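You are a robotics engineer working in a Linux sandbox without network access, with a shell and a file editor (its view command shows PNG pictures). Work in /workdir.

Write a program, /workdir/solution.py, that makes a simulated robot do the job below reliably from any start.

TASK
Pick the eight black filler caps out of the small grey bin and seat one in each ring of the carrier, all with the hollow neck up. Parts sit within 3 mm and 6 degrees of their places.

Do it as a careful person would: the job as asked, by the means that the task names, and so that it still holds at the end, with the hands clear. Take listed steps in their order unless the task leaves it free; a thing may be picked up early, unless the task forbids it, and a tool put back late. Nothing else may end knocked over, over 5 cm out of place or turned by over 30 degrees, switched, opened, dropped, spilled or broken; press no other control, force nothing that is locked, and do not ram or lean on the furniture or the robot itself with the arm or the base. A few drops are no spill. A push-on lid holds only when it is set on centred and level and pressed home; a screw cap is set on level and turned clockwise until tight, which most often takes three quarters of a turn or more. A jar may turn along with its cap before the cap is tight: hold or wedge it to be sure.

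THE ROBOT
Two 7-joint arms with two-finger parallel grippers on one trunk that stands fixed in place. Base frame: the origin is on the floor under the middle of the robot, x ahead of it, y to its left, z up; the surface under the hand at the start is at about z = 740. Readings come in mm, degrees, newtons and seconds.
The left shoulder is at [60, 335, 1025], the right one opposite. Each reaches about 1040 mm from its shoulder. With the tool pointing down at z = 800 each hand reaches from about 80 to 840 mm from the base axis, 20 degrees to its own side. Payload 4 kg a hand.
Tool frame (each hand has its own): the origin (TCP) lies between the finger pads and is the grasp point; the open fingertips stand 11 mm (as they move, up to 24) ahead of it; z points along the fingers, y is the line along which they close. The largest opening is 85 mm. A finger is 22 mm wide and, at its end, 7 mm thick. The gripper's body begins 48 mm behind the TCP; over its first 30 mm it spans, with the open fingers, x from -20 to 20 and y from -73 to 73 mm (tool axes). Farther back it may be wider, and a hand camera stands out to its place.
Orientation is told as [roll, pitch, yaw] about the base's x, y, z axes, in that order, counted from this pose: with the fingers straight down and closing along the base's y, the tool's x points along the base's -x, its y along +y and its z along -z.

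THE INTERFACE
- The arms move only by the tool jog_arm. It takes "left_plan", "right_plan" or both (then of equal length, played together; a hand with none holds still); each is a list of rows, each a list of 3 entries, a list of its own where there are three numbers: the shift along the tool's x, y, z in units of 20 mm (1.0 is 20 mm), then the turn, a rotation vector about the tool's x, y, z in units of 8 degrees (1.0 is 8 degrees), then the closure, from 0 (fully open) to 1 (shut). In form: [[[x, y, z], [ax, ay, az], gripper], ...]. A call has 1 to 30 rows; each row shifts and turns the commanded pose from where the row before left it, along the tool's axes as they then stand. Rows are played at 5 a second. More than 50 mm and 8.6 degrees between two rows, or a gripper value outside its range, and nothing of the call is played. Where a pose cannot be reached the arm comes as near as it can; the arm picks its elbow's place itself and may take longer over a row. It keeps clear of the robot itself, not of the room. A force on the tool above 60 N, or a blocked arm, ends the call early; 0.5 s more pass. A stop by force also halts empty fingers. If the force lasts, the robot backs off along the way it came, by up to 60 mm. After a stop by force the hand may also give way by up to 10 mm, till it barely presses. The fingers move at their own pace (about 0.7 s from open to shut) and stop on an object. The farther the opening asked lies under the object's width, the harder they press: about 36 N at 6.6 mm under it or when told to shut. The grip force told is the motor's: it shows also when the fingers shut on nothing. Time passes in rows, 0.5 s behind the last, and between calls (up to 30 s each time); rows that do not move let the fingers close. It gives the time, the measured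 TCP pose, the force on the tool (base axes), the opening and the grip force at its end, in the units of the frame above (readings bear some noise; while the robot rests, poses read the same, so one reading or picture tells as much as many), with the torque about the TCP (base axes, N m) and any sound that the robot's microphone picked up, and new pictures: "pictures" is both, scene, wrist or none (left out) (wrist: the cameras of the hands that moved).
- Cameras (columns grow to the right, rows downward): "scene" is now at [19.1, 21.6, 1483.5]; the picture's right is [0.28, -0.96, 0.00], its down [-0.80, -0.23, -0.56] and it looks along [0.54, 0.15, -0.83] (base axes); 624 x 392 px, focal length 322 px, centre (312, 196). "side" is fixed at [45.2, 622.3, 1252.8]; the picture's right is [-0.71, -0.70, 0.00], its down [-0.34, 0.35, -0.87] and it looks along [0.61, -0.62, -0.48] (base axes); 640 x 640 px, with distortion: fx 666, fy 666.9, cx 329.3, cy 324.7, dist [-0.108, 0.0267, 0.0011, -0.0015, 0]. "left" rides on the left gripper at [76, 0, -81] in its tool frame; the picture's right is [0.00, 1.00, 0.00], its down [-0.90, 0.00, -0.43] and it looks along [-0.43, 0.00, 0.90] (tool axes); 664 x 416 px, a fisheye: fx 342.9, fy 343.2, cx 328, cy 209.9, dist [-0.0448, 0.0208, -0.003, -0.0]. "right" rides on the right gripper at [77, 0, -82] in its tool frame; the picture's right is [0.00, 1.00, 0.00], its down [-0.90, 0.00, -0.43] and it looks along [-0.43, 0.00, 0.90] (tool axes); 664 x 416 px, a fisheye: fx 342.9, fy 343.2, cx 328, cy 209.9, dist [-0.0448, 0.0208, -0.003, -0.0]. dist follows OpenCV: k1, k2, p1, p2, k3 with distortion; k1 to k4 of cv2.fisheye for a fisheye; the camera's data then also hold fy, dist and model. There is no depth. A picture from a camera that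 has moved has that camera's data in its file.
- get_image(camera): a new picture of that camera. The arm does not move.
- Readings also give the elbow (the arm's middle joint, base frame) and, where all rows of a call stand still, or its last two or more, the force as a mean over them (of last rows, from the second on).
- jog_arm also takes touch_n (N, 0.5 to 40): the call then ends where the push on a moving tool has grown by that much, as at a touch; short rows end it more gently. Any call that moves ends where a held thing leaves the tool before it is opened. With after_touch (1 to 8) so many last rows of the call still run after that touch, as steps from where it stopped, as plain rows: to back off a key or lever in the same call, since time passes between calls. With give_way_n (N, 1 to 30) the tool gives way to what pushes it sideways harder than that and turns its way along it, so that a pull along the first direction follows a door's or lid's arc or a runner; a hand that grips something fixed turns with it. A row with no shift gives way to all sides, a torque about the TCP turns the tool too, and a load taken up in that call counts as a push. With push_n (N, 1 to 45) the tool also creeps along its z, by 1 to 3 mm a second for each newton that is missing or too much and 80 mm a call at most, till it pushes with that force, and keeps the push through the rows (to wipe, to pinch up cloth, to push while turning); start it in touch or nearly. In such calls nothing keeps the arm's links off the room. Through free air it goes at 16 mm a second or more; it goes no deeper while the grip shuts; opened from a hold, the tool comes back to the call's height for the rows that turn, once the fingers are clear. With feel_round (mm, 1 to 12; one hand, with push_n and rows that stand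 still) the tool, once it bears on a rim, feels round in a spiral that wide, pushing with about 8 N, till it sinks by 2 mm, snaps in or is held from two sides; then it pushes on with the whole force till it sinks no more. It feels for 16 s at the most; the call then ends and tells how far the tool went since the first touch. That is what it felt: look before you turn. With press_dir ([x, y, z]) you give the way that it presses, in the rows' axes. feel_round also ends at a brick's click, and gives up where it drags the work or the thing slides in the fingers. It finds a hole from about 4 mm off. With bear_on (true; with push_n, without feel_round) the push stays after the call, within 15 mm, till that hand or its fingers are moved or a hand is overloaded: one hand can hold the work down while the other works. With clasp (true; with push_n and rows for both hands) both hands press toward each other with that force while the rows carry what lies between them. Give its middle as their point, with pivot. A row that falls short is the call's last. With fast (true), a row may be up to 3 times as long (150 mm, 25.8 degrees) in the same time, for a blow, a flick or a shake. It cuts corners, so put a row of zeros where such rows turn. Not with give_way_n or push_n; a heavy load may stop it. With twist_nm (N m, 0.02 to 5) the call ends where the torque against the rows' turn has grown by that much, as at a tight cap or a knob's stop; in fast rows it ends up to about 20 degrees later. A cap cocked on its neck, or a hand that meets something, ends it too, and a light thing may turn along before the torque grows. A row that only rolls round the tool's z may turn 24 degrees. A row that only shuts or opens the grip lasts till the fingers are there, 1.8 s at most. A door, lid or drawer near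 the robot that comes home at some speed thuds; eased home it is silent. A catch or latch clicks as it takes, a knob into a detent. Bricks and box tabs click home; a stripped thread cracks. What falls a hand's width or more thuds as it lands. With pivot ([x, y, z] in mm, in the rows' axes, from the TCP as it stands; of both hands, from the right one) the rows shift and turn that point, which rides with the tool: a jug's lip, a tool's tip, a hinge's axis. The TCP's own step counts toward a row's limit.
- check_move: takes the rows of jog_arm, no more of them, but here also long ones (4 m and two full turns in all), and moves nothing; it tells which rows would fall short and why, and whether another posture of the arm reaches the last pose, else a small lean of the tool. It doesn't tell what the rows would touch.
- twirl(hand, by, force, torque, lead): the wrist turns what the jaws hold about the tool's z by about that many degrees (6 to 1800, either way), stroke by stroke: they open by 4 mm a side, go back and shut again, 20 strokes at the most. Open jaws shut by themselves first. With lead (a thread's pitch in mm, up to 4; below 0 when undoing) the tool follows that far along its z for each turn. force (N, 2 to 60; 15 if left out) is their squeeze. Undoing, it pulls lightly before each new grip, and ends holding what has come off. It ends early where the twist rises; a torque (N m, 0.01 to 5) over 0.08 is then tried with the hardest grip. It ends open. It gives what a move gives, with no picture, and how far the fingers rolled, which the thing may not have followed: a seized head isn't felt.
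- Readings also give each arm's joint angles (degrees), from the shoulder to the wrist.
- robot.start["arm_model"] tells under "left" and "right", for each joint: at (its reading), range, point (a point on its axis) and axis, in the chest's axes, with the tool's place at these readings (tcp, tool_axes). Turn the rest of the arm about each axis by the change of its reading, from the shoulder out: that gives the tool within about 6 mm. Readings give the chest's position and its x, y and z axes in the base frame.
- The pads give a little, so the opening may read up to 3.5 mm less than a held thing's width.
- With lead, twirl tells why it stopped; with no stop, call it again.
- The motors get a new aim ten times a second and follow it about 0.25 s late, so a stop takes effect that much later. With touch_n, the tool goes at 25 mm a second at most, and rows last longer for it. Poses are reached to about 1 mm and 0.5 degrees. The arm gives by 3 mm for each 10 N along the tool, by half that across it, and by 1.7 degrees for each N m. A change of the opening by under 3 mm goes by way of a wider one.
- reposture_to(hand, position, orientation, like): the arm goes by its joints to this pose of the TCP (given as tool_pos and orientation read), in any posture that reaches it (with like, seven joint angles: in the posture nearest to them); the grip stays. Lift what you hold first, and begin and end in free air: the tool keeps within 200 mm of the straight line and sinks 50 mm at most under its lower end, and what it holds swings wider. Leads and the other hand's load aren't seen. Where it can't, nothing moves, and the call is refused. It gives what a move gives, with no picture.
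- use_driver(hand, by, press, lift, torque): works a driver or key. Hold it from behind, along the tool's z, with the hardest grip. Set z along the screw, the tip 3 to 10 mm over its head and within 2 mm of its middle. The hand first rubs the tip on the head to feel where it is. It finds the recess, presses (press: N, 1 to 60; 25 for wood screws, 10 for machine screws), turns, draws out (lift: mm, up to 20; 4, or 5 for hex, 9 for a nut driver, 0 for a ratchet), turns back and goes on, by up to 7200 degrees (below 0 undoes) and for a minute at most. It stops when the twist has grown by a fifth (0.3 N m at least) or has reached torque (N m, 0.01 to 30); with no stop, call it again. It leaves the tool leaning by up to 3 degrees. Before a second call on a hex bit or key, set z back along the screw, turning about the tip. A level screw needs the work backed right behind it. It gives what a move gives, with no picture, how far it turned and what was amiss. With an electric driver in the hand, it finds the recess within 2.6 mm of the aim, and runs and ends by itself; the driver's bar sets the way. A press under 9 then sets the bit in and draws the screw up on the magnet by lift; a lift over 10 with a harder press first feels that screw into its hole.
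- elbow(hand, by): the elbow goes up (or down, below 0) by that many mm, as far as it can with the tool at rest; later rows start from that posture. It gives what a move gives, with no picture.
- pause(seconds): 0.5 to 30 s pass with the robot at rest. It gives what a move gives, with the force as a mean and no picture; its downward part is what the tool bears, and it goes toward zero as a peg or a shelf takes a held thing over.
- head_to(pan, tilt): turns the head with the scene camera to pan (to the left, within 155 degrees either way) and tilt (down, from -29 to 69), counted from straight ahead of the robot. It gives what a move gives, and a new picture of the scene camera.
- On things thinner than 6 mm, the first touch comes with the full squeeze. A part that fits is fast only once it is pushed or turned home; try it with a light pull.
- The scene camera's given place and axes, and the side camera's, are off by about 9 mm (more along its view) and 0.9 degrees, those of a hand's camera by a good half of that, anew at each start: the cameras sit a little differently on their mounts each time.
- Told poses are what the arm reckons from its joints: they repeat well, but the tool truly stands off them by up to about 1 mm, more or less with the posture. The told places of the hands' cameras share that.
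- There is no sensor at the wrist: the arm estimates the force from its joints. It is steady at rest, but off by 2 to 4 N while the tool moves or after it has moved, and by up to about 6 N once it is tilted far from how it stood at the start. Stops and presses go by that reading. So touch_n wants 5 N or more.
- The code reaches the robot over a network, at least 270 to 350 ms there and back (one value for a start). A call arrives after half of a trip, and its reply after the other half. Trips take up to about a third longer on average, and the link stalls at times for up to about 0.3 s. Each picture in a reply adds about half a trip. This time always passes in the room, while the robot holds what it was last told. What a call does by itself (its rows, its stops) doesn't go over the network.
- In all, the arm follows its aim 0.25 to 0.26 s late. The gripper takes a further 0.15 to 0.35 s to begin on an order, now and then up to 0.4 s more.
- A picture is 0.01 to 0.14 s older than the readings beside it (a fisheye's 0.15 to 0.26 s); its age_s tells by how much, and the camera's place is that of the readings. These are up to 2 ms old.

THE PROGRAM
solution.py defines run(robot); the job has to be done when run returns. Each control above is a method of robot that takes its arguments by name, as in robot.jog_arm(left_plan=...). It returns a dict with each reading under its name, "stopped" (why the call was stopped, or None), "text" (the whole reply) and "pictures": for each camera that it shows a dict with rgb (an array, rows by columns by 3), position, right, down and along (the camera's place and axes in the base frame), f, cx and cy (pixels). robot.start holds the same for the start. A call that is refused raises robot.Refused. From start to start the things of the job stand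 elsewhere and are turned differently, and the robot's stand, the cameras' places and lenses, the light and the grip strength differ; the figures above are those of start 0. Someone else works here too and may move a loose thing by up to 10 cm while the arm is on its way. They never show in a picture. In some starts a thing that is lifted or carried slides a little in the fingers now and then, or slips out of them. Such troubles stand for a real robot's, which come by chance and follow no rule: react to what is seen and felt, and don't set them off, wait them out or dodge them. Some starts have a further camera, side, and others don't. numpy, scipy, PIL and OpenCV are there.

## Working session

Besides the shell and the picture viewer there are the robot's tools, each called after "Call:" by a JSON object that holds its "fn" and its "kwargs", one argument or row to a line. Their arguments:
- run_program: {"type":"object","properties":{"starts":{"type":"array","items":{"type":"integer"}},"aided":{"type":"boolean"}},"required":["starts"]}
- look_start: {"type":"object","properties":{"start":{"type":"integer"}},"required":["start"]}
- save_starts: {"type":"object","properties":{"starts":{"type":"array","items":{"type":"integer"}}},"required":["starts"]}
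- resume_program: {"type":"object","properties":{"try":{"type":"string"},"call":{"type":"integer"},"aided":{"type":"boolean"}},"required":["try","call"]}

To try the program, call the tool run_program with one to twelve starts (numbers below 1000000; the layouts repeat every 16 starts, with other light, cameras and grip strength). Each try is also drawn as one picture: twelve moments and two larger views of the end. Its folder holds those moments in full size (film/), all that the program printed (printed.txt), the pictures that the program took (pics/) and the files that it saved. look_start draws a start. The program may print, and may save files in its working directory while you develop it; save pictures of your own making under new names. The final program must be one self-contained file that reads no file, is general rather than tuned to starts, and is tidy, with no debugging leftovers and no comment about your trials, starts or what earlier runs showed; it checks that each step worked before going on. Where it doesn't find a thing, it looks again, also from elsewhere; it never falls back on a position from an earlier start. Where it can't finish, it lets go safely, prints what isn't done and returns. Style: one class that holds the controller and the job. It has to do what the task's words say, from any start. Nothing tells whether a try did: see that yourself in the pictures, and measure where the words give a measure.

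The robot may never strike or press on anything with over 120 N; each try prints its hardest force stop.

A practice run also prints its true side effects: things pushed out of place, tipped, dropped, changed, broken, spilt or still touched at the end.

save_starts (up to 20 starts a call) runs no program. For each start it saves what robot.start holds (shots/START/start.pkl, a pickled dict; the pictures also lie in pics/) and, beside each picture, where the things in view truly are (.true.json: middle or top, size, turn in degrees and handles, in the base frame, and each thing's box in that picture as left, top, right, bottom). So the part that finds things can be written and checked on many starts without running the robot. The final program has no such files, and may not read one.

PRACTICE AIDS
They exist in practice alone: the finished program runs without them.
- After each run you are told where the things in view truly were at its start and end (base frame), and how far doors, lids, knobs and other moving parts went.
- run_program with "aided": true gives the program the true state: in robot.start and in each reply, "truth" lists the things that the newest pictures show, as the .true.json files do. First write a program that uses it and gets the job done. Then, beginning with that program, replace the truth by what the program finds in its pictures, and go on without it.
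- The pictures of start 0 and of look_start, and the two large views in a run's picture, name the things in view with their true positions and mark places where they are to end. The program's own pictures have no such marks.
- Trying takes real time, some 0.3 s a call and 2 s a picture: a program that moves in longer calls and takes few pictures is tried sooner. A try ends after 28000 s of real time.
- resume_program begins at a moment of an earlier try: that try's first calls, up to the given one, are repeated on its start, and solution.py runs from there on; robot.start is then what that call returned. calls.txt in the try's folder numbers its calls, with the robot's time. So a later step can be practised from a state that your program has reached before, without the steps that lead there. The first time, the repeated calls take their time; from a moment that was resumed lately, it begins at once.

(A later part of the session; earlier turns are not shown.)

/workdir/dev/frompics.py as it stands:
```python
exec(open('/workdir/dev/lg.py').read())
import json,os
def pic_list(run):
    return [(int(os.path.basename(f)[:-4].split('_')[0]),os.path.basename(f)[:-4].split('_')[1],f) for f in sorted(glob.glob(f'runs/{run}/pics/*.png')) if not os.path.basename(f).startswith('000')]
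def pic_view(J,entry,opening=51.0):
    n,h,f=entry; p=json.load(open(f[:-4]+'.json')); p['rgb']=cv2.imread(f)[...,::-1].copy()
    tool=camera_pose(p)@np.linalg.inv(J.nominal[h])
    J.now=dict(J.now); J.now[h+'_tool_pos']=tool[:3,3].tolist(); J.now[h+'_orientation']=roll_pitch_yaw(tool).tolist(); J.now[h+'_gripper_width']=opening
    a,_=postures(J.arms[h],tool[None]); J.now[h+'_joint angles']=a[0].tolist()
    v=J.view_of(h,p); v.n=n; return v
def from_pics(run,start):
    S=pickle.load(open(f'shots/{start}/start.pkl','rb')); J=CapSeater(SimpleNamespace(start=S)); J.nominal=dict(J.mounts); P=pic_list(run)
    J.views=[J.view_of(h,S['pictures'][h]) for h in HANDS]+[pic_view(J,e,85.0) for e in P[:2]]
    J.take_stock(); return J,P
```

```bash
cd /workdir; sed -n 1,400p src/p3_do.py
```

```text
    def all_but_perch(self, perch):
        return [item for item in self.things() if distance(item.pose, self.seat_pose(perch)) > 20]

    def neck_seen(self, perch, views):
        """How plainly, up to 1, the mouth and the boss of a seated cap are seen at a perch."""
        return traced(views, thing(CAP, self.seat_pose(perch)), inside_only=True)

    def perch_empty(self, perch, views):
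        """Whether light ground, and not the shine of a cap, is plainly seen at a perch."""
        seat, others = self.seat_pose(perch), self.all_but_perch(perch)
        middle = np.vstack([circle(0, 0, FLANGE_HIGH, radius, 12) for radius in (5, 12)])
        points, light = to_world(seat, middle[:, :3]), []
        for view in views:
            if distance(view.pose, seat) < 520:
                levels = sample(view.grey, project(view, points[in_sight(view, points, others)]))
                light += list((levels > 0.3 * np.percentile(view.grey, 80))
                              & (self.neck_seen(perch, [view]) < 0.39))
        return len(light) >= 10 and np.mean(light) > 0.6

    def cap_seated(self, ring, view):
        """Whether a view from close by shows a cap that sits level in a ring, neck up."""
        seat, others = self.seat_pose(ring), self.all_but_perch(ring)
        cap = thing(CAP, seat)
        self.adjust([(cap, [view], SEATED_PLAY)], (4, 3, 2, 2), others)
        scores, counts = support([view], cap, others)
        return (counts[1] >= 16 and scores[1] > PLAIN and scores[2] > 0.37
                and distance(cap.pose, seat) < 2.8 and axis_angle(cap.pose, seat) < 5)

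    def follow_furniture(self, view):
        """Fit the carrier to a new view, and notice if it or the bin was moved."""
        things = self.things()
        for item in (self.carrier, self.bin):
            before, count = item.pose, len(visible_outline(view, item, things).points)
            if distance(view.pose, before) > 380 or count < 50:
                continue
            if item is self.carrier:
                self.adjust([(item, [view], STANDING_PLAY)], (4, 3, 2, 2), things)
            if traced([view], item, things) < PLAIN - 8 / count or distance(before, item.pose) > 4:
                raise RuntimeError("the carrier or the bin is not where it was")

    def measure_hold(self, hand, views):
        """Find how the cap sits in the fingers, for it may have slid; tells if it is seen."""
        hold, things, tool = self.held[hand], self.things(), self.tool(hand)
        expected = tool @ hold.pose
        cap = thing(CAP, expected)
        for view in views:
            view.held[hand] = cap
        offsets = np.transpose(combinations(np.arange(-12, 13, 1.5), [0], np.arange(-12, 13, 1.5)))
        moves, pivot, ranking = offsets @ tool[:3, :3].T, shift(z=hold.grip.contact), []
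        for tilt in range(-40, 41, 5):
            cap.pose = expected @ pivot @ turn(y=tilt) @ np.linalg.inv(pivot)
            scores = np.hstack([edge_score(view, visible_outline(view, cap, things), 1.2, moves)
                                for view in views])
            scores = (scores.sum(1) / (scores.shape[1] + 10) - 0.003 * abs(tilt)
                      - 0.005 * np.linalg.norm(offsets, axis=1))
            ranking.append((scores.max(), shift(*moves[scores.argmax()]) @ cap.pose))
        trials = []
        for pose, play, handicap in ((expected, HELD_PLAY, 0.0),
                                     (max(ranking, key=lambda trial: trial[0])[1], SLID_PLAY, 0.1)):
            cap.pose = pose
            self.adjust([(cap, views, play)], (4, 3, 2, 2), things, axes=tool)
            trials.append((traced(views, cap, things) - handicap, cap.pose))
        score, cap.pose = max(trials, key=lambda trial: trial[0])
        if score < 0.3:
            cap.pose, hold.usable = expected, False
        hold.pose = np.linalg.inv(tool) @ cap.pose
        return hold.usable

    def survey(self):
        """Look at the table from above, from more places while a cap or a way to it is missing."""
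        searching = not (self.caps or self.held or len(self.filled) == len(RINGS))
        for hand in HANDS:
            if self.closure[hand] == 1.0 and hand not in self.held:
                self.set_opening(hand, RIB.opening)
            self.lift(hand)
        self.views = [] if self.calibrated else [
            self.view_of(hand, self.robot.start["pictures"][hand]) for hand in HANDS]
        for x, y, yaw in LOOKOUTS:
            for hand in HANDS:
                try:
                    if SIDE[hand] * self.tool(OTHER[hand])[1, 3] > y - 330:
                        self.park(OTHER[hand])
                    self.travel(hand, shift(x, SIDE[hand] * y, self.table_z + 280)
                                @ turn(z=SIDE[hand] * (yaw - 180)) @ turn(y=-25) @ turn(z=180)
                                @ POINTING_DOWN)
                except RuntimeError as trouble:
                    print(f"Looking from where the {hand} hand is: {trouble}.")
                self.look(hand)
            self.surveyed = self.take_stock()
            missing = len(RINGS) - len(self.filled) - len(self.caps) - len(self.held)
            if missing <= 0:
                self.doubtful = set()
            if (self.surveyed and missing <= (0 if searching else len(self.doubtful))
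                    and (self.held or not self.caps or self.plan_pick(self.caps))):
                break
        if not self.surveyed:
            raise RuntimeError("the carrier and the bin are not found")

    def take_stock(self):
        """Find all things in the views at hand; tells whether carrier and bin are found."""
        pads = [] if self.calibrated else [self.find_pads(hand) for hand in HANDS]
        seats = [self.seat_pose(ring) for ring in self.filled]
        known = self.calibrated and (self.carrier.pose, self.bin.pose)
        if not (known and self.fit_furniture(known, self.views, pads)
                or self.fit_furniture(self.search_furniture(self.views), self.views, pads)):
            return False
        self.table_z = self.bin.pose[2, 3] = self.carrier.pose[2, 3]
        for view in self.views:
            self.map_obstacles(view)
        self.filled = {ring for ring in range(len(RINGS)) for seat in seats
                       if distance(self.seat_pose(ring), seat) < 25
                       and max(self.neck_seen(ring, [view]) for view in self.views) > 0.5}
        self.doubtful = set()
        self.doubtful = {perch for perch in range(len(PERCHES))
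                         if perch not in self.filled and not self.perch_empty(perch, self.views)}
        for view in self.views[::-1]:
            self.find_caps(view)
        if pads:
            fits = [(item, self.views, STANDING_PLAY) for item in (self.carrier, self.bin)]
            fits += [(cap, cap.views, LYING_PLAY) for cap in self.caps if len(cap.views) > 1]
            self.adjust(fits + pads, (3, 2, 2), self.things(), mounts=True)
        self.calibrated = True
        return True

    # Planning

    def clearance(self, tools, opening, hold=None, but=None):
        """How far the hand, and a cap in it, keeps from everything known at each of tools."""
        spheres = hand_spheres(opening)
        if hold:
            spheres = np.vstack([spheres, np.append(hold.pose[:3, 3], FLANGE_R + 2)])
        points, radii = to_world(tools, spheres[:, :3]), spheres[:, 3]
        gaps = points[..., 2] - self.table_z
        low = gaps - radii < 110
        obstacles = [item for item in self.things() if item is not but]
        obstacles += [thing(CARRIER_BASE, self.carrier.pose)] if self.carrier else []
        for item in obstacles:
            form = CAP_BULK if item.form is CAP else item.form
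            apart = np.linalg.norm(points - item.pose[:3, 3], axis=-1) - radii - form.size
            near = low & (apart < 25)
            gaps[near] = np.minimum(gaps[near], gap_to(form, item.pose, points[near]))
        # The instruction card leans back against the wall, so there is room over its foot.
        leaning = 0.35 * (points[..., 2] - self.table_z)
        points[..., 0] = np.maximum(points[..., 0] - leaning, FLOOR_WITHIN)
        return (np.minimum(gaps, self.free_room[cell_of(points)] - CELL) - radii).min(-1)

    def effort(self, hand, tools):
        """What it costs an arm to take up each of tools; infinite where it cannot."""
        angles, room = postures(self.arms[hand], tools)
        cost = np.abs(angles - self.angles(hand)).max(1) / 150 + np.maximum(20 - room, 0) / 12
        failures = sum((np.abs(tools[:, :3, 1] @ missed[:3, 1]) > 0.9)
                       & (distance(tools, missed) < 25) for missed in self.misses)
        cost += np.where(failures < 3, 6 * failures, np.inf)
        other = self.arms[OTHER[hand]]
        parked = np.vstack(arm_points(other, postures(other, self.parking(OTHER[hand]))[0]))
        gaps = cdist(arm_points(self.arms[hand], angles).reshape(-1, 3), parked)
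        return np.where((room > 4) & (gaps.reshape(len(tools), -1).min(1) > ARM_GAP), cost, np.inf)

    def parking(self, hand):
        """The poses in which a hand may wait at its own side."""
        return shift(*PARKING[hand], self.table_z + 180) @ turn(z=[180, 0]) @ POINTING_DOWN

    def raised(self, tools):
        return shift(z=np.maximum(self.table_z + TRAVEL_HEIGHT - tools[..., 2, 3], 0)) @ tools

    def open_rings(self):
        """The empty rings of the row that is being filled; the row farther off comes first."""
        rows = sorted((range(4), range(4, 8)), key=lambda row: (
            -len(self.filled & set(row)), -sum(self.seat_pose(ring)[0, 3] for ring in row)))
        rows = [[ring for ring in row if ring not in self.filled | self.doubtful
                 and all(distance(cap.pose, self.seat_pose(ring)) > 55 for cap in self.caps)]
                for row in rows]
        return rows[0] or rows[1]

    def seating_tilts(self, hand):
        """For each tilt of a hold by the neck, whether the hand reaches an open ring with it."""
        seats = np.array([self.seat_pose(ring) for ring in self.open_rings() or range(len(RINGS))])
        index, spins, tilts = combinations(range(len(seats)), range(0, 360, 45), NECK.tilts)
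        tools = self.raised(seats[index] @ turn(z=spins) @ grasp_pose(NECK, tilts))
        fine = np.isfinite(self.effort(hand, tools)) & (self.clearance(tools, NECK.opening) > 5)
        return {tilt: fine[tilts == tilt].any() for tilt in NECK.tilts}

    def plan_pick(self, caps, hands=HANDS):
        """The cheapest way to take one of caps, or None."""
        seating = {hand: self.seating_tilts(hand) for hand in HANDS if caps}
        best = None
        for cap in caps:
            for grip in ([NECK] if cap.pose[2, 2] > 0.7 else [FLANGE, RIB]) + LIPS:
                if best and best.cost < grip.cost + 1:
                    continue
                spins, tilts = combinations(grip.spins, grip.tilts)
                tools = cap.pose @ turn(z=spins) @ grasp_pose(grip, tilts)
                steep = axis_angle(tools, POINTING_DOWN) < 42
                tools, tilts = tools[steep], tilts[steep]
                if len(tools) == 0:
                    continue
                high = self.raised(backed_off(tools, APPROACH))
                way = [high] + [backed_off(tools, length) for length in (22, 10, 0)]
                gap = np.min([self.clearance(poses, grip.opening, but=cap) for poses in way]
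                             + [self.clearance(tools, grip.width, but=cap) + 1], 0)
                fits = gap > (-0.5 if grip is LIPS[-1] else 2)
                cost = (grip.cost + np.where(fits, np.maximum(9 - gap, 0) ** 2 / 8, np.inf)
                        + (axis_angle(tools, POINTING_DOWN) / 35) ** 2
                        + (np.minimum(np.abs(tilts), 40) / 30) ** 2)
                eyes = (backed_off(tools, APPROACH) @ self.mounts["left"] - cap.pose)[:, :3, 3]
                cost += 0.8 * (np.abs(unit(eyes) @ cap.pose[:3, 2]) > 0.955)  # it shines head-on
                for hand in hands:
                    if grip is NECK:
                        direct = np.array([seating[hand][tilt] for tilt in tilts])
                    else:
                        direct = any(seating[OTHER[hand]].values())
                    total = (cost + self.effort(hand, tools) + self.effort(hand, high)
                             + 5 * (1 - direct))
                    i = total.argmin()
                    if total[i] < (best.cost if best else np.inf):
                        best = SimpleNamespace(
                            cost=total[i], cap=cap, hand=hand, grip=grip, tilt=tilts[i],
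                            grasp=np.linalg.inv(cap.pose) @ tools[i], high=high[i])
        return best

    def plan_setting(self, hand, targets, costs=0.0):
        """The index of the best of the poses for the held cap, or None."""
        hold = self.held[hand]
        tools = targets @ np.linalg.inv(hold.pose)
        costs = costs + (axis_angle(tools, POINTING_DOWN) / 35) ** 2
        fine = np.isfinite(costs) & (axis_angle(tools, POINTING_DOWN) < 50)
        if not fine.any():
            return None
        tools, high = tools[fine], self.raised(tools[fine])
        gap = np.minimum(self.clearance(tools, hold.grip.opening),
                         self.clearance(high, hold.grip.opening))
        costs = (costs[fine] + self.effort(hand, tools) + self.effort(hand, high)
                 + np.where(gap > 0.5, 0, np.inf))
        return np.flatnonzero(fine)[costs.argmin()] if np.isfinite(costs.min()) else None

    def plan_handover(self, giver):
        """The giver's tool pose, and the taker's grasp and tilt, for passing a cap on."""
        taker, hold = OTHER[giver], self.held[giver]
        x, y, z, yaw, spin = combinations((420, 480), (-60, 0, 60), (160, 210), (-30, 0, 30),
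                                          range(0, 360, 45))
        caps = shift(x, y, self.table_z + z) @ turn(z=yaw) @ turn(90 * SIDE[giver]) @ turn(z=spin)
        gives = caps @ np.linalg.inv(hold.pose)
        costs = (self.effort(giver, gives) + self.effort(giver, gives @ shift(z=-STANDOFF))
                 + z / 100 - gives[:, 2, 0])
        for poses in (gives, gives @ shift(z=-STANDOFF)):
            costs[self.clearance(poses, hold.grip.opening, hold) < 20] = np.inf
        order = np.argsort(costs)[:80]
        seating, plans = self.seating_tilts(taker), []
        for cross, tilt in zip(*combinations((-90, 90), (-20, 0, 20))):
            grasp = turn(z=cross) @ grasp_pose(NECK, tilt)
            own = hand_spheres(hold.grip.opening)
            other = hand_spheres(NECK.opening)
            apart = cdist(own[:, :3], to_world(hold.pose @ grasp, other[:, :3]))
            if (apart - own[:, 3:] - other[:, 3]).min() < 5:
                continue
            total = costs[order] + (tilt / 30) ** 2 + 5 * (not seating[tilt])
            for poses in (caps[order] @ grasp, caps[order] @ shift(z=STANDOFF) @ grasp):
                total = total + self.effort(taker, poses)
                total[self.clearance(poses, NECK.opening) < 20] = np.inf
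            plans.append((total.min(), gives[order[total.argmin()]], grasp, tilt))
        plans = [plan for plan in plans if np.isfinite(plan[0])]
        return min(plans, key=lambda plan: plan[0])[1:] if plans else None

    def route(self, hand, start, goal, depth=3):
        """Joint angles to pass, goal included, so that the hand stays high and clear."""
        arm, angles = self.arms[hand], np.linspace(start, goal, 17)
        tools = forward(arm, angles)[0]
        line = np.linspace(tools[0], tools[-1], 17)
        gaps = self.clearance(tools, self.opening(hand), self.held.get(hand))
        if (line[:, 2, 3].min() - tools[:, 2, 3].min() < 35 and distance(tools, line).max() < 120
                and gaps.min() > min(12, gaps[0] - 2, gaps[-1] - 2)):
            return [goal]
        back, up = combinations((30, 90, -20), (15, 60, 110))
        middles = shift(*(line[8] - tools[8])[:3, 3]) @ shift(-back, 0, up) @ tools[8]
        vias, short = inverse(arm, middles, angles[[8] * len(middles)], 10)
        gaps = self.clearance(middles, self.opening(hand), self.held.get(hand))
        costs = np.where((short < 3) & (joint_room(arm, vias) > 0),
                         np.maximum(30 - gaps, 0) + np.hypot(back - 30, up) / 10, np.inf)
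        if depth == 0 or np.isinf(costs.min()):
            raise RuntimeError(f"no free way for the {hand} hand")
        via = vias[costs.argmin()]
        return self.route(hand, start, via, depth - 1) + self.route(hand, via, goal, depth - 1)

    # Moving

    def take(self, reply):
        """Keep a reply's readings, and notice a cap that has left the fingers."""
        self.now = reply
        for hand, hold in list(self.held.items()):
            hold.usable &= abs(self.opening(hand) - hold.grip.width) < 7
            if self.opening(hand) < 1.5:
                del self.held[hand]
                raise RuntimeError(f"a cap slipped out of the {hand} hand")

    def glide(self, hand, *goals, step=45.0, **guard):
        """Move along straight lines; gives how far from the last goal the tool ends."""
        pose, rows = self.tool(hand), []
        for goal in goals:
            for each in straight_path(pose, goal, step):
                rows.append([(to_local(pose, each[:3, 3]) / 20).tolist(),
                             (turn_between(pose, each) / 8).tolist(), self.closure[hand]])
                pose = each
        for first in range(0, len(rows), 30):
            self.take(self.robot.jog_arm(**{hand + "_plan": rows[first:first + 30]}, **guard,
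                                         pictures="none"))
            if self.now["stopped"]:
                break
        return distance(self.tool(hand), pose)

    def set_opening(self, hand, opening):
        self.closure[hand] = max(1 - opening / FULL_OPENING, 0.0)
        self.glide(hand, self.tool(hand))

    def lift(self, hand):
        tool = self.tool(hand)
        if distance(tool, self.raised(tool)) > 8:
            self.glide(hand, self.raised(tool), step=20.0)

    def swing(self, hand, angles, pose):
        """Go to a pose by the joints or, where that is refused, along the same way by rows."""
        try:
            self.take(self.robot.reposture_to(
                hand=hand, position=pose[:3, 3].tolist(),
                orientation=roll_pitch_yaw(pose).tolist(), like=angles.tolist()))
        except self.robot.Refused:
            way = forward(self.arms[hand], np.linspace(self.angles(hand), angles, 9)[1:-1])[0]
            self.glide(hand, *way, pose, step=25.0)

    def travel(self, hand, goal):
        """Go to a pose in free air, elbow up."""
        arm = self.arms[hand]
        (angles,), (room,) = postures(arm, goal[None])
        if room < 0:
            raise RuntimeError(f"the {hand} hand cannot reach where it is to go")
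        self.lift(hand)
        if np.abs(angles - self.angles(hand)).max() < 25 and distance(self.tool(hand), goal) < 60:
            self.glide(hand, goal)
        else:
            for via in self.route(hand, self.angles(hand), angles):
                self.swing(hand, via, goal if via is angles else forward(arm, via[None])[0][0])
                if self.now["stopped"]:
                    break
        if distance(self.tool(hand), goal) > 4:
            raise RuntimeError(f"the {hand} hand stopped on its way")

    def park(self, hand):
        poses = self.parking(hand)
        if distance(self.tool(hand), poses[0]) > 30:
            self.travel(hand, poses[self.effort(hand, poses).argmin()])

    # The steps of the job

    def grasp(self, hand, grip, tilt):
        """Shut the fingers; the cap is held if they stop at the right width."""
        self.set_opening(hand, 0.0)
        if not max(grip.width - 4, 2) < self.opening(hand) < grip.width + 2.5:
            self.set_opening(hand, max(grip.opening, self.opening(hand) + 8))
            raise RuntimeError(f"the {hand} hand did not get hold of the cap")
        pose = np.linalg.inv(grasp_pose(grip, tilt))
        self.held[hand] = SimpleNamespace(grip=grip, pose=pose, usable=grip not in LIPS)
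        self.aim = None

    def release(self, hand):
        self.aim = None
        self.set_opening(hand, max(self.held.pop(hand).grip.opening, self.opening(hand) + 8))

    def look_at(self, hand, cap):
        """Look again at a cap and its surroundings; gives the cap as now seen, or None."""
        view = self.look(hand)
        self.follow_furniture(view)
        self.find_caps(view)
        near = [each for each in self.caps if distance(each.pose, cap.pose) < 33]
        if near and traced([view], near[0], self.backdrop()) > PLAIN:
            return self.learn_cap(near[0].pose[:3, 3], near) or near[0]
        self.caps = [each for each in self.caps if distance(each.pose, cap.pose) >= 33]
        return None

    def go_above(self, plan):
        self.aim = plan.cap.pose @ plan.grasp
        self.park(OTHER[plan.hand])
        self.travel(plan.hand, plan.high)
        self.set_opening(plan.hand, plan.grip.opening)

    def take_up(self, plan, pose):
        """Go down to the cap at a pose and grasp it."""
        tool = pose @ plan.grasp
        if self.glide(plan.hand, backed_off(tool, 35), tool, step=5.0, touch_n=10.0) > 3:
            raise RuntimeError("the fingers met something on the way to a cap")
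        self.grasp(plan.hand, plan.grip, plan.tilt)
        self.caps = [cap for cap in self.caps if distance(cap.pose, pose) > 20]

    def draw_out(self, hand, pose, idle):
        """Lift a cap off the carrier. One that has sunk into a ring is rolled out over the rim."""
        start, lean = self.tool(hand), unit(pose[:2, 2])
        sunk = pose[2, 2] > 0.3 and pose[2, 3] < self.table_z + SEAT_Z + 2
        rim = shift(*(pose[:2, 3] + RING_WALL_R * lean), self.table_z + RING_HIGH)
        rolls = turn(*np.outer((-lean[1], lean[0]), (28, 20, 12)))
        rolls = rim @ rolls @ np.linalg.inv(rim) @ start
        free = self.clearance(rolls, self.opening(hand)) > 0
```

```bash
cd /workdir; sed -n 400,900p src/p3_do.py; cat dev/rec.py
```

```text
        free = self.clearance(rolls, self.opening(hand)) > 0
        reached = postures(self.arms[hand], rolls)[1] > -ELBOW_MARGIN
        rolled = next(iter(rolls[sunk & free & reached]), start)
        short = self.glide(hand, rolled, shift(z=16) @ rolled, step=2.0, touch_n=22.0)
        if short > 8 or self.now[hand + "_force"][2] < idle - 6.5:
            self.glide(hand, rolled, start, step=2.0, touch_n=22.0)
            self.release(hand)
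            self.aim = start
            raise RuntimeError("a cap is caught in a ring")
        self.lift(hand)

    def pick(self):
        """Take a loose cap, unless the looks on the way call for another plan."""
        plan = self.plan_pick(self.caps)
        if plan is None:
            raise RuntimeError("no loose cap is found within reach")
        hand, grip = plan.hand, plan.grip
        self.go_above(plan)
        cap = self.look_at(hand, plan.cap)
        plan = self.plan_pick([cap], [hand]) if cap else None
        if plan is None:
            return
        self.aim = cap.pose @ plan.grasp
        if plan.grip is not grip:
            self.set_opening(hand, plan.grip.opening)
        if np.linalg.norm(turn_between(self.tool(hand), plan.high)) > 20:
            self.travel(hand, plan.high)
        self.glide(hand, plan.high, backed_off(self.aim, APPROACH), step=25.0)
        seen = self.look_at(hand, cap)
        if seen and distance(seen.pose, cap.pose) < 6 and axis_angle(seen.pose, cap.pose) < 12:
            self.take_up(plan, aligned(seen.pose, cap.pose))
            self.lift(hand)

    def turn_over(self, giver):
        """Pass the cap to the other hand, which takes it by the neck."""
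        taker, plan = OTHER[giver], self.plan_handover(giver)
        if plan is None:
            self.held[giver].usable = False
            return
        give, grasp, tilt = plan
        self.aim = give
        self.set_opening(taker, NECK.opening)
        self.travel(giver, give)
        self.travel(taker, give @ self.held[giver].pose @ shift(z=STANDOFF) @ grasp)
        back = {giver: self.tool(giver) @ shift(z=-STANDOFF), taker: self.tool(taker)}
        try:
            if not self.measure_hold(giver, [self.look(hand) for hand in HANDS]):
                raise RuntimeError("the cap that is to be passed on is not plainly seen")
            cap = self.tool(giver) @ self.held[giver].pose
            if self.glide(taker, *cap @ shift(z=[40, 0]) @ grasp, step=5.0, touch_n=10.0) > 3:
                raise RuntimeError("the hands touched in passing a cap")
            self.grasp(taker, NECK, tilt)
        except RuntimeError:
            self.glide(taker, back[taker], step=20.0)
            self.park(taker)
            raise
        self.release(giver)
        try:
            self.glide(giver, back[giver], step=20.0)
        finally:
            self.park(giver)

    def seat(self, hand):
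        """Set the cap into an open ring, unless the looks on the way call for another plan."""
        hold = self.held[hand]
        rings, spins = combinations(self.open_rings(), range(0, 360, 15))
        seats = np.array([self.seat_pose(ring) for ring in rings]) @ turn(z=spins)
        from_other = np.linalg.norm(seats[:, :3, 3] - self.arms[OTHER[hand]].points[1], axis=1)
        best = self.plan_setting(hand, seats, -from_other / 100)
        if best is None:
            hold.usable = False
            return
        ring, self.aim = rings[best], seats[best] @ np.linalg.inv(hold.pose)
        self.park(OTHER[hand])
        self.travel(hand, self.raised(self.aim))
        for above, below, step in ((50, 24, 5.0), (15, -0.7, 2.5)):
            view = self.look(hand)
            seen = self.measure_hold(hand, [view])
            if not seen or self.plan_setting(hand, seats[[best]]) is None:
                return
            self.follow_furniture(view)
            tool = self.seat_pose(ring) @ turn(z=spins[best]) @ np.linalg.inv(hold.pose)
            if self.glide(hand, *shift(z=[above, below]) @ tool, step=step, touch_n=9.0) > 5.5:
                self.doubtful.add(ring)
                hold.usable = False
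                return
        self.release(hand)
        self.lift(hand)
        (self.filled if self.cap_seated(ring, self.look(hand)) else self.doubtful).add(ring)
        self.surveyed = len(self.filled) < len(RINGS)  # a last look at it all

    def inspect(self, perch):
        """Look closely at a perch from three sides, and take a cap that lies wrongly on it."""
        self.doubtful.remove(perch)
        spins, tilts = combinations(range(0, 360, 30), NECK.tilts)
        tools = self.raised(self.seat_pose(perch) @ turn(z=spins) @ grasp_pose(NECK, tilts))
        costs = np.array([self.effort(hand, tools) + (tilts / 20) ** 2 for hand in HANDS])
        costs[:, self.clearance(tools, NECK.opening) < 10] = np.inf
        views, seated = [], 0
        while len(views) < 3 and np.isfinite(costs.min()):
            which, best = np.unravel_index(costs.argmin(), costs.shape)
            hand = HANDS[which]
            costs[:, np.cos(np.radians(spins - spins[best])) > 0.4] = np.inf
            self.park(OTHER[hand])
            self.travel(hand, tools[best])
            self.set_opening(hand, NECK.opening)
            views.append(self.look(hand))
            self.follow_furniture(views[-1])
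            if self.perch_empty(perch, views[-1:]):
                return
            seated += perch < len(RINGS) and self.cap_seated(perch, views[-1])
            if seated == 2:  # from one side alone, a leaning cap can look level
                self.filled.add(perch)
                return
        cap = self.identify_on_perch(perch, views) if views else None
        plan = cap and self.plan_pick([cap])
        if not plan:
            raise RuntimeError("there is no way to take what lies askew on the carrier")
        self.go_above(plan)
        idle = self.now[plan.hand + "_force"][2]
        self.take_up(plan, cap.pose)
        self.draw_out(plan.hand, cap.pose, idle)

    def room_at(self, places):
        """How far points on the table are from everything known."""
        things = self.things() + [thing(CARRIER_BASE, self.carrier.pose)]
        return np.min([self.free_room[cell_of(places)] * self.table_seen[cell_of(places)]]
                      + [gap_to(item.form, item.pose, places + (0, 0, 20)) for item in things], 0)

    def put_down(self, hand):
        """Set the held cap on a free part of the table that both hands reach well."""
        x, y = combinations(range(340, 660, 30), range(-300, 301, 30))
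        places = shift(x, y, self.table_z)
        room = self.room_at(places[:, :3, 3])
        costs = np.hypot(x - 480, y) / 100 + np.maximum(85 - room, 0) / 10
        costs[room <= 45] = np.inf
        index, rest, yaw = combinations(np.argsort(costs)[:4], range(len(RESTS)), range(0, 360, 30))
        lean, height = np.array([each[:2] for each in RESTS])[rest].T
        targets = np.vstack([places[index] @ shift(z=height) @ turn(z=yaw) @ turn(y=way * lean)
                             for way in (1, -1)])
        costs = np.tile(costs[index] + 3 * np.maximum(rest - 1, 0), 2)
        best = self.plan_setting(hand, targets, costs)
        if best is None:
            raise RuntimeError("there is no place to put the cap down")
        target, self.aim = targets[best], targets[best] @ np.linalg.inv(self.held[hand].pose)
        self.park(OTHER[hand])
        self.travel(hand, self.raised(self.aim))
        view = self.look(hand)
        self.measure_hold(hand, [view])
        self.find_caps(view)
        if any(distance(cap.pose, target) < 70 for cap in self.caps):
            return
        tool = target @ np.linalg.inv(self.held[hand].pose)
        if self.glide(hand, *shift(z=[45, -3]) @ tool, step=4.0, touch_n=8.0) > 20:
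            raise RuntimeError("something is in the way of putting the cap down")
        self.release(hand)
        self.caps.append(thing(CAP, target))
        self.lift(hand)
        self.views = []
        self.find_caps(self.look(hand))

    def step(self):
        """Do what is next."""
        if self.aim is not None:
            self.aim, self.misses = None, self.misses + [self.aim]
        hand = next(iter(self.held), None)
        if not self.surveyed:
            self.survey()
        elif hand and not (self.held[hand].usable and self.open_rings()):
            self.put_down(hand)
        elif hand and self.held[hand].grip is NECK:
            self.seat(hand)
        elif hand:
            self.turn_over(hand)
        elif self.doubtful:
            self.inspect(min(self.doubtful))
        else:
            self.pick()

    def clear_away(self):
        """Put down what is still held, and move both hands out of the way."""
        for action, hands in ((self.put_down, list(self.held)), (self.park, HANDS)):
            for hand in hands:
                try:
                    action(hand)
                except (RuntimeError, self.robot.Refused) as trouble:
                    print(f"In clearing the {hand} hand away: {trouble}.")

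    def work(self):
        troubles = 0
        for _ in range(MOST_STEPS):
            try:
                self.step()
            except (RuntimeError, self.robot.Refused) as trouble:
                print(f"Looking again: {trouble}.")
                self.surveyed, troubles = False, troubles + 1
            if self.surveyed and len(self.filled) == len(RINGS) or troubles > MOST_TROUBLES:
                break
        self.clear_away()
        if len(self.filled) < len(RINGS):
            print(f"Not done: {len(RINGS) - len(self.filled)} rings are not seen to hold a cap.")
        else:
            print("Done: all caps were seen to sit in their rings.")


def run(robot):
    CapSeater(robot).work()


# ---- development only ----
import pickle, time, traceback
np.set_printoptions(precision=1, suppress=True, linewidth=200)


NOTES = open("notes.txt", "w")
_print = print


def print(*a, **kw):
    _print(*a, **kw)
    if "file" not in kw:
        _print(*a, file=NOTES, flush=True)


STRESS = 0


class Recorder:
    def __init__(self, robot):
        self.robot, self.start, self.Refused, self.marks = robot, robot.start, robot.Refused, []
        self.log, self.truth, self.n = [("start", {}, self.pack(robot.start))], robot.start.get("truth"), 0

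    def pack(self, reply):
        reply = dict(reply)
        reply["pictures"] = {k: dict(p, rgb=cv2.imencode(".png", np.asarray(p["rgb"]))[1].tobytes())
                             for k, p in (reply.get("pictures") or {}).items() if k in HANDS}
        return reply

    def __getattr__(self, name):
        def call(**kw):
            self.n += 1
            try:
                reply = getattr(self.robot, name)(**kw)
            except self.Refused as e:
                self.log.append((name, kw, str(e)))
                print(f"   #{self.n} REFUSED {name} {str(e)[:300]}", file=NOTES)
                raise
            self.log.append((name, kw, self.pack(reply)))
            if reply.get("truth") and reply.get("pictures"):
                self.truth = reply["truth"]
            extra = [l for l in reply["text"].split("\n") if not l.startswith(("left_", "right_", "t:", "chest", "head", "left joints", "right joints", "truth")) and name != "get_image"]
            if reply["stopped"] or extra:
                print(f"   #{self.n} {name} {' | '.join(extra)[:90]}", file=NOTES)
            return reply
        return call


class Dev(CapSeater):
    def say(self, *a):
        print(f"[{self.now['t']:.0f}s #{self.robot.n}]", *a, file=NOTES, flush=True)

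    def nearest(self, pose, name="black filler cap"):
        ts = [t for t in self.robot.truth or [] if t["name"] == name]
        if not ts:
            return "no truth"
        t = min(ts, key=lambda t: np.linalg.norm(np.array(t["centre"]) - pose[:3, 3]))
        if name != "black filler cap":
            return f"err {(pose[:3, 3] - t['centre'])[:2]}"
        return f"err {pose[:3, 3] - t['centre']} tilt {180 - axis_angle(pose, shift()):.0f}/{t['tilt']}"

    def survey(self):
        super().survey()
        self.say("survey: filled", sorted(map(int, self.filled)), "doubtful", sorted(map(int, self.doubtful)), "table", round(self.table_z, 1), "carrier", self.carrier.pose[:3, 3], "bin", self.bin.pose[:3, 3],
                 "caps", [(*map(int, c.pose[:3, 3]), int(axis_angle(c.pose, shift()))) for c in self.caps])

    def plan_pick(self, caps, hands=HANDS):
        p = super().plan_pick(caps, hands)
        self.say("plan", *((p.hand, p.grip.width, p.grip.depth, "tilt", p.tilt, "cost", round(p.cost, 1), p.cap.pose[:3, 3]) if p else ("none",)))
        return p

    def look_at(self, hand, cap):
        c = super().look_at(hand, cap)
        self.say("  look_at", *((self.nearest(c.pose), len(c.views), "views; caps", len(self.caps)) if c else ("gone",)))
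        return c

    def measure_hold(self, hand, views):
        before = self.held[hand].pose
        self.robot.marks.append((self.robot.n, hand, self.held[hand].grip.width, before, self.mounts[hand], [(i.pose, i.form is CAP) for i in self.things()]))
        ok = super().measure_hold(hand, views)
        after = self.held[hand].pose
        slide = distance(before, after) + axis_angle(before, after) / 4 if ok else 99
        self.say("  hold" if slide < 1.5 else "  HOLD", f"{slide:.1f}", (after - before)[:3, 3], turn_between(before, after)[1].round(1), "traced", [round(float(traced([v], v.held[hand], self.things())), 2) for v in views], self.nearest(self.tool(hand) @ after))
        return ok

    drops, rng = 0, None

    def drop(self, hand, here):
        hold = self.held.pop(hand)
        self.set_opening(hand, hold.grip.width + 20)
        self.set_opening(hand, 0)
        self.say("DROP at", here[:3, 3], hold.grip.width)
        self.held[hand] = hold
        self.take(self.now)

    def swing(self, hand, angles, pose):
        self.rng = self.rng or np.random.default_rng(int(self.robot.start["pictures"]["left"]["rgb"].sum()))
        near = self.carrier and distance(pose, self.carrier.pose) < 260
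        if hand in self.held and self.held[hand].usable and self.drops < STRESS and self.rng.random() < (0.6 if near else 0.1):
            self.drops += 1
            if near:
                super().swing(hand, angles, pose)
                here = shift(*self.rng.normal(0, 13, 2), -self.rng.uniform(0, 30)) @ pose
                self.glide(hand, here)
                return self.drop(hand, here)
            q = np.linspace(self.angles(hand), angles, 21)[self.rng.integers(3, 21)]
            here = forward(self.arms[hand], q[None])[0][0]
            super().swing(hand, q, here)
            return self.drop(hand, here)
        super().swing(hand, angles, pose)

    def grasp(self, hand, grip, tilt):
        try:
            super().grasp(hand, grip, tilt)
        finally:
            self.say("  grasp", hand, self.opening(hand), "F", self.now[hand + "_force"])

    def release(self, hand):
        self.say("  release", hand, "F", self.now[hand + "_force"], "cap at", (self.tool(hand) @ self.held[hand].pose)[:3, 3], "carrier", self.nearest(self.carrier.pose, "ring carrier"))
        super().release(hand)

    def cap_seated(self, ring, view):
        s = super().cap_seated(ring, view)
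        self.say("  ring" if s else "  RING", ring, "seated" if s else "amiss", self.nearest(self.seat_pose(ring)))
        return s

    def inspect(self, ring):
        self.say("INSPECT", ring)
        return super().inspect(ring)

    def identify_on_perch(self, ring, views):
        c = super().identify_on_perch(ring, views)
        self.say("  on_ring", self.nearest(c.pose) if c else None)
        return c

    def draw_out(self, hand, pose, idle):
        self.say("draw_out", hand, "idle", idle, "F", self.now[hand + "_force"], "z", round(pose[2, 3] - self.table_z - SEAT_Z, 1))
        super().draw_out(hand, pose, idle)
        self.say("  out; F", self.robot.log[-2][2][hand + "_force"], self.now[hand + "_force"])

    def turn_over(self, hand):
        self.say("turn_over", hand)
        super().turn_over(hand)

    def put_down(self, hand):
        self.say("put_down", hand)
        super().put_down(hand)

    def seat(self, hand):
        self.say("seat", hand)
        return super().seat(hand)


def run(robot):
    if not all(hand in (robot.start.get("pictures") or {}) for hand in HANDS):
        row = [[[0, 0, 0], [0, 0, 0], 0.0]] * 6
        reply = robot.jog_arm(left_plan=row, right_plan=row, pictures="none")
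        shots = {hand: robot.get_image(camera=hand) for hand in HANDS}
        robot.start.update(reply, pictures={hand: shots[hand]["pictures"][hand] for hand in HANDS},
                           truth=shots["left"].get("truth"))
    rec = Recorder(robot)
    t0 = time.process_time()
    try:
        job = Dev(rec)
        job.work()
        print("end: t", job.now["t"], "calls", rec.n, "cpu", round(time.process_time() - t0), "filled", len(job.filled))
    except Exception:
        print(traceback.format_exc())
    pickle.dump(rec.log, open("log.pkl", "wb"))
    pickle.dump(rec.marks, open("marks.pkl", "wb"))
```

```bash
cd /workdir; cat runs/029_start1010/printed.txt; sed -n '235,275p' runs/029_start1010/calls.txt | cut -c1-170; wc -l runs/029_start1010/calls.txt; cat dev/t_edge.py
```

```text
Looking again: a cap slipped out of the right hand.
Looking again: no loose cap is found within reach.
Looking again: no loose cap is found within reach.
Looking again: no loose cap is found within reach.
Looking again: no loose cap is found within reach.
Looking again: no loose cap is found within reach.
Looking again: no loose cap is found within reach.
Looking again: no loose cap is found within reach.
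Looking again: no loose cap is found within reach.
Looking again: no loose cap is found within reach.
Looking again: no loose cap is found within reach.
Looking again: no loose cap is found within reach.
Looking again: no loose cap is found within reach.
Not done: 1 rings are not seen to hold a cap.
235 525.6 s get_image
236 529.0 s reposture_to
237 530.3 s pause
238 530.7 s get_image
239 534.1 s reposture_to
240 535.4 s pause
241 535.8 s get_image
242 546.2 s reposture_to
243 547.6 s pause
244 548.0 s get_image
245 555.0 s reposture_to
246 556.4 s pause
247 556.8 s get_image
248 568.3 s reposture_to
249 569.7 s pause
250 570.1 s get_image
251 574.8 s reposture_to
252 581.9 s reposture_to
253 583.3 s pause
254 583.6 s get_image
255 599.5 s reposture_to
256 600.9 s pause
257 601.3 s get_image
258 606.2 s reposture_to
259 607.6 s pause
260 608.0 s get_image
261 632.9 s reposture_to
262 634.3 s pause
263 634.7 s get_image
264 640.3 s reposture_to
265 646.3 s reposture_to
266 647.7 s pause
267 648.0 s get_image
268 680.2 s reposture_to
269 681.6 s pause
270 682.1 s get_image
271 684.9 s reposture_to
272 686.3 s pause
273 686.6 s get_image
274 696.8 s reposture_to
275 698.2 s pause
678 runs/029_start1010/calls.txt
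exec(open('/workdir/dev/frompics.py').read())
J,P=from_pics('029_start1010',1010)
print(J.table_front,len(J.caps))
J.caps=[]; c=np.array([213,-69,763.]); ims=[]
V=[pic_view(J,e) for e in P if 283<=e[0]<=312]
for v in V: J.map_obstacles(v); print(v.n,J.table_front)
J.views=V; J.filled=set(range(8))
for v in V: print(v.n,J.spots_in(v).tolist())
for v in V[::-1]: J.find_caps(v)
print([(c.pose[:3,3],c.pose[:3,2]*100,len(c.views)) for c in J.caps])
```

```bash
cd /workdir; sed -n '175,236p' runs/029_start1010/calls.txt | cut -c1-100 | paste - - - ; tail -3 solution.py; grep -n "table_front" solution.py | head -3
```

```text
175 392.2 s jog_arm	176 397.0 s reposture_to	177 400.1 s reposture_to
178 401.6 s jog_arm	179 405.1 s reposture_to	180 412.1 s reposture_to
181 413.5 s pause	182 413.9 s get_image	183 417.4 s reposture_to
184 418.7 s pause	185 419.1 s get_image	186 425.9 s reposture_to
187 427.7 s reposture_to	188 429.1 s jog_arm	189 430.6 s pause
190 430.9 s get_image	191 435.2 s reposture_to	192 440.4 s reposture_to
193 442.1 s jog_arm	194 443.5 s pause	195 443.9 s get_image
196 448.5 s jog_arm	197 449.9 s pause	198 450.2 s get_image
199 453.4 s jog_arm	200 456.2 s reposture_to	201 457.2 s jog_arm
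202 458.6 s pause	203 458.9 s get_image	204 461.5 s jog_arm
205 462.9 s pause	206 463.3 s get_image	207 467.2 s jog_arm
208 469.4 s jog_arm	209 471.5 s jog_arm	210 473.1 s jog_arm
211 476.6 s reposture_to	212 480.7 s reposture_to	213 485.2 s reposture_to
214 486.6 s pause	215 487.0 s get_image	216 488.6 s pause
217 488.9 s get_image	218 493.3 s jog_arm	219 495.5 s jog_arm
220 497.0 s jog_arm	221 498.6 s jog_arm	222 503.4 s reposture_to
223 507.1 s reposture_to	224 509.0 s reposture_to	225 511.1 s reposture_to
226 512.5 s pause	227 512.8 s get_image	228 515.8 s jog_arm
229 517.1 s pause	230 517.5 s get_image	231 521.0 s jog_arm
232 522.4 s jog_arm	233 523.9 s jog_arm	234 525.2 s pause
235 525.6 s get_image	236 529.0 s reposture_to	
        print(traceback.format_exc())
    pickle.dump(rec.log, open("log.pkl", "wb"))
    pickle.dump(rec.marks, open("marks.pkl", "wb"))
706:        self.table_z, self.table_front = ROUGH_TABLE_Z, MAP_X[0]
760:        return thing(FLOOR, shift(self.table_front, 0, self.table_z))
874:        self.table_front = MAP_X[past_edge].max(initial=MAP_X[0])
```

Call:
{"fn": "resume_program", "kwargs": {
  "try": "029_start1010",
  "call": 260,
  "aided": true
}}

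```text
start 1010: the program ran to its end; ended at 1138 s after 182 calls; force stops 0; side effects: none; picture: runs/031_start1010/film.png
truly, at the start (base frame, mm): ring carrier middle [612.0, 371.0, 772.0], turned -111.0 degrees; black filler cap middle [538.0, 28.0, 762.0], turned -70.0 degrees; black filler cap middle [842.0, -144.0, 757.0], turned -149.0 degrees; black filler cap middle [534.0, -150.0, 762.0], turned 160.0 degrees; black filler cap middle [621.0, -9.0, 762.0], turned 70.0 degrees; black filler cap middle [629.0, -107.0, 762.0], turned -140.0 degrees; black filler cap middle [710.0, 29.0, 762.0], turned -20.0 degrees; black filler cap middle [706.0, -58.0, 762.0], turned 115.0 degrees; black filler cap middle [481.0, -257.0, 757.0], turned 126.0 degrees; small parts bin middle [622.0, -60.0, 770.0], turned -90.0 degrees
truly, at the end (base frame, mm): ring carrier middle [612.0, 371.0, 772.0], turned -111.0 degrees; black filler cap middle [686.0, 386.0, 803.0], turned -20.0 degrees; black filler cap middle [566.0, 430.0, 803.0], turned -104.0 degrees; black filler cap middle [629.0, 235.0, 803.0], turned -66.0 degrees; black filler cap middle [715.0, 460.0, 803.0], turned 159.0 degrees; black filler cap middle [511.0, 281.0, 803.0], turned -102.0 degrees; black filler cap middle [537.0, 356.0, 803.0], turned 10.0 degrees; black filler cap middle [658.0, 311.0, 803.0], turned 122.0 degrees; black filler cap middle [595.0, 505.0, 803.0], turned 97.0 degrees
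Done: all caps were seen to sit in their rings.
end: t 1137.4 calls 179 cpu 130 filled 8
```

```bash
cd /workdir; cut -c1-230 runs/031_start1010/notes.txt
```

```text
[830s #40] survey: filled [] doubtful [0, 1, 2, 3, 4, 7] table 741.0 carrier [613.2 371.1 741. ] bin [621.6 -59.2 741. ] caps [(886, -124, 757, 0), (857, -237, 757, 179)]
[830s #40] INSPECT 0
[865s #45]   ring 0 seated err [1.2 0.5 0.5] tilt 180/180
[874s #49]   ring 0 seated err [1.2 0.  0.4] tilt 180/180
[874s #49] INSPECT 1
[878s #53]   ring 1 seated err [ 0.2 -1.   0.5] tilt 180/180
[887s #57]   ring 1 seated err [ 0.3 -0.6  0.5] tilt 180/180
[887s #57] INSPECT 2
[892s #61]   ring 2 seated err [ 0.7 -1.   0.6] tilt 180/180
[900s #65]   ring 2 seated err [ 0.2 -0.8  0.6] tilt 180/180
[900s #65] INSPECT 3
[905s #69]   ring 3 seated err [-0.7  0.4  0.8] tilt 180/180
[914s #73]   ring 3 seated err [-0.8 -0.4  0.9] tilt 180/180
[914s #73] INSPECT 4
[921s #77]   ring 4 seated err [-1.1 -1.1  0.2] tilt 180/180
[930s #81]   ring 4 seated err [-0.9 -0.7  0.3] tilt 180/180
[930s #81] INSPECT 7
[936s #85]   ring 7 seated err [-0.6  0.5  0.7] tilt 180/180
[945s #89]   ring 7 seated err [-0.2  0.2  0.8] tilt 180/180
[945s #89] plan right 38.2 6.5 tilt 30 cost 3.7 [ 886.6 -124.2  757.7]
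[957s #94]   look_at err [-0.4 -0.2  0.7] tilt 180/180 2 views; caps 2
[957s #94] plan right 38.2 6.5 tilt 30 cost 2.6 [ 886.6 -124.2  757.7]
[962s #97]   look_at err [-0.4 -0.2  0.7] tilt 180/180 2 views; caps 2
[969s #99]   grasp right 38.7 F [-1.0, -1.2, 3.8]
[971s #100] seat right
[981s #106]   hold 0.2 [-0.1  0.2  0. ] 0.0 traced [0.69] err [-1.3 -0.6  0.7] tilt 180/178
[986s #109]   hold 0.1 [-0.1  0.  -0.1] 0.0 traced [0.61] err [-1.  -0.5  0.6] tilt 180/179
[991s #110]   release right F [-0.3, -0.9, 3.7] cap at [536.5 355.2 804.4] carrier err [-0.5 -1.1]
[996s #114]   RING 5 amiss err [ 0.4 -0.9  0.7] tilt 180/180
[996s #114] INSPECT 5
[1010s #120]   ring 5 seated err [ 1.4 -0.8  0.5] tilt 180/180
[1018s #124]   ring 5 seated err [ 1.1 -0.8  0.4] tilt 180/180
[1018s #124] plan right 53.8 13.0 tilt 20 cost 7.3 [ 857.8 -237.7  757.4]
[1032s #129]   look_at err [-1.2  0.7  1.5] tilt 0/0 1 views; caps 1
[1032s #129] plan right 53.8 13.0 tilt 20 cost 6.2 [ 857.8 -237.3  758.5]
[1038s #132]   look_at err [-1.3  0.7  1.5] tilt 0/0 2 views; caps 1
[1044s #134]   grasp right 53.2 F [0.1, -1.3, 3.0]
[1046s #135] turn_over right
   #137 REFUSED reposture_to it found no way there; nothing moved
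[1064s #144]   hold 0.4 [0.2 0.1 0.4] 0.0 traced [0.91, 0.89] err [-0.3 -1.1  0.4] tilt 90/90
[1071s #146]   grasp left 36.4 F [-3.4, 4.1, 0.2]
[1071s #146]   release right F [-4.0, -2.7, 0.4] cap at [419.7  59.9 901.4] carrier err [ 0.2 -1. ]
[1082s #149] seat left
[1092s #155]   hold 0.4 [ 0.1 -0.  -0.4] -0.0 traced [0.89] err [-0.4 -0.4 -0.3] tilt 180/180
[1096s #158]   hold 0.3 [ 0.2  0.  -0.3] -0.0 traced [0.89] err [-0.   0.  -0.2] tilt 180/180
[1100s #159]   release left F [2.3, 2.2, 1.5] cap at [565.8 429.9 803.8] carrier err [-0.  -0.8]
[1104s #163]   ring 6 seated err [0.3 0.2 0.5] tilt 180/180
[1114s #169] survey: filled [0, 1, 2, 3, 5, 6, 7] doubtful [4, 8] table 741.2 carrier [613.3 371.1 741.2] bin [621.1 -58.2 741.2] caps []
[1114s #169] INSPECT 4
[1125s #174]   ring 4 seated err [-0.8 -0.4  0.9] tilt 180/180
[1134s #178]   ring 4 seated err [-1.  -0.6  0.6] tilt 180/180
Done: all caps were seen to sit in their rings.
end: t 1137.4 calls 179 cpu 130 filled 8
```

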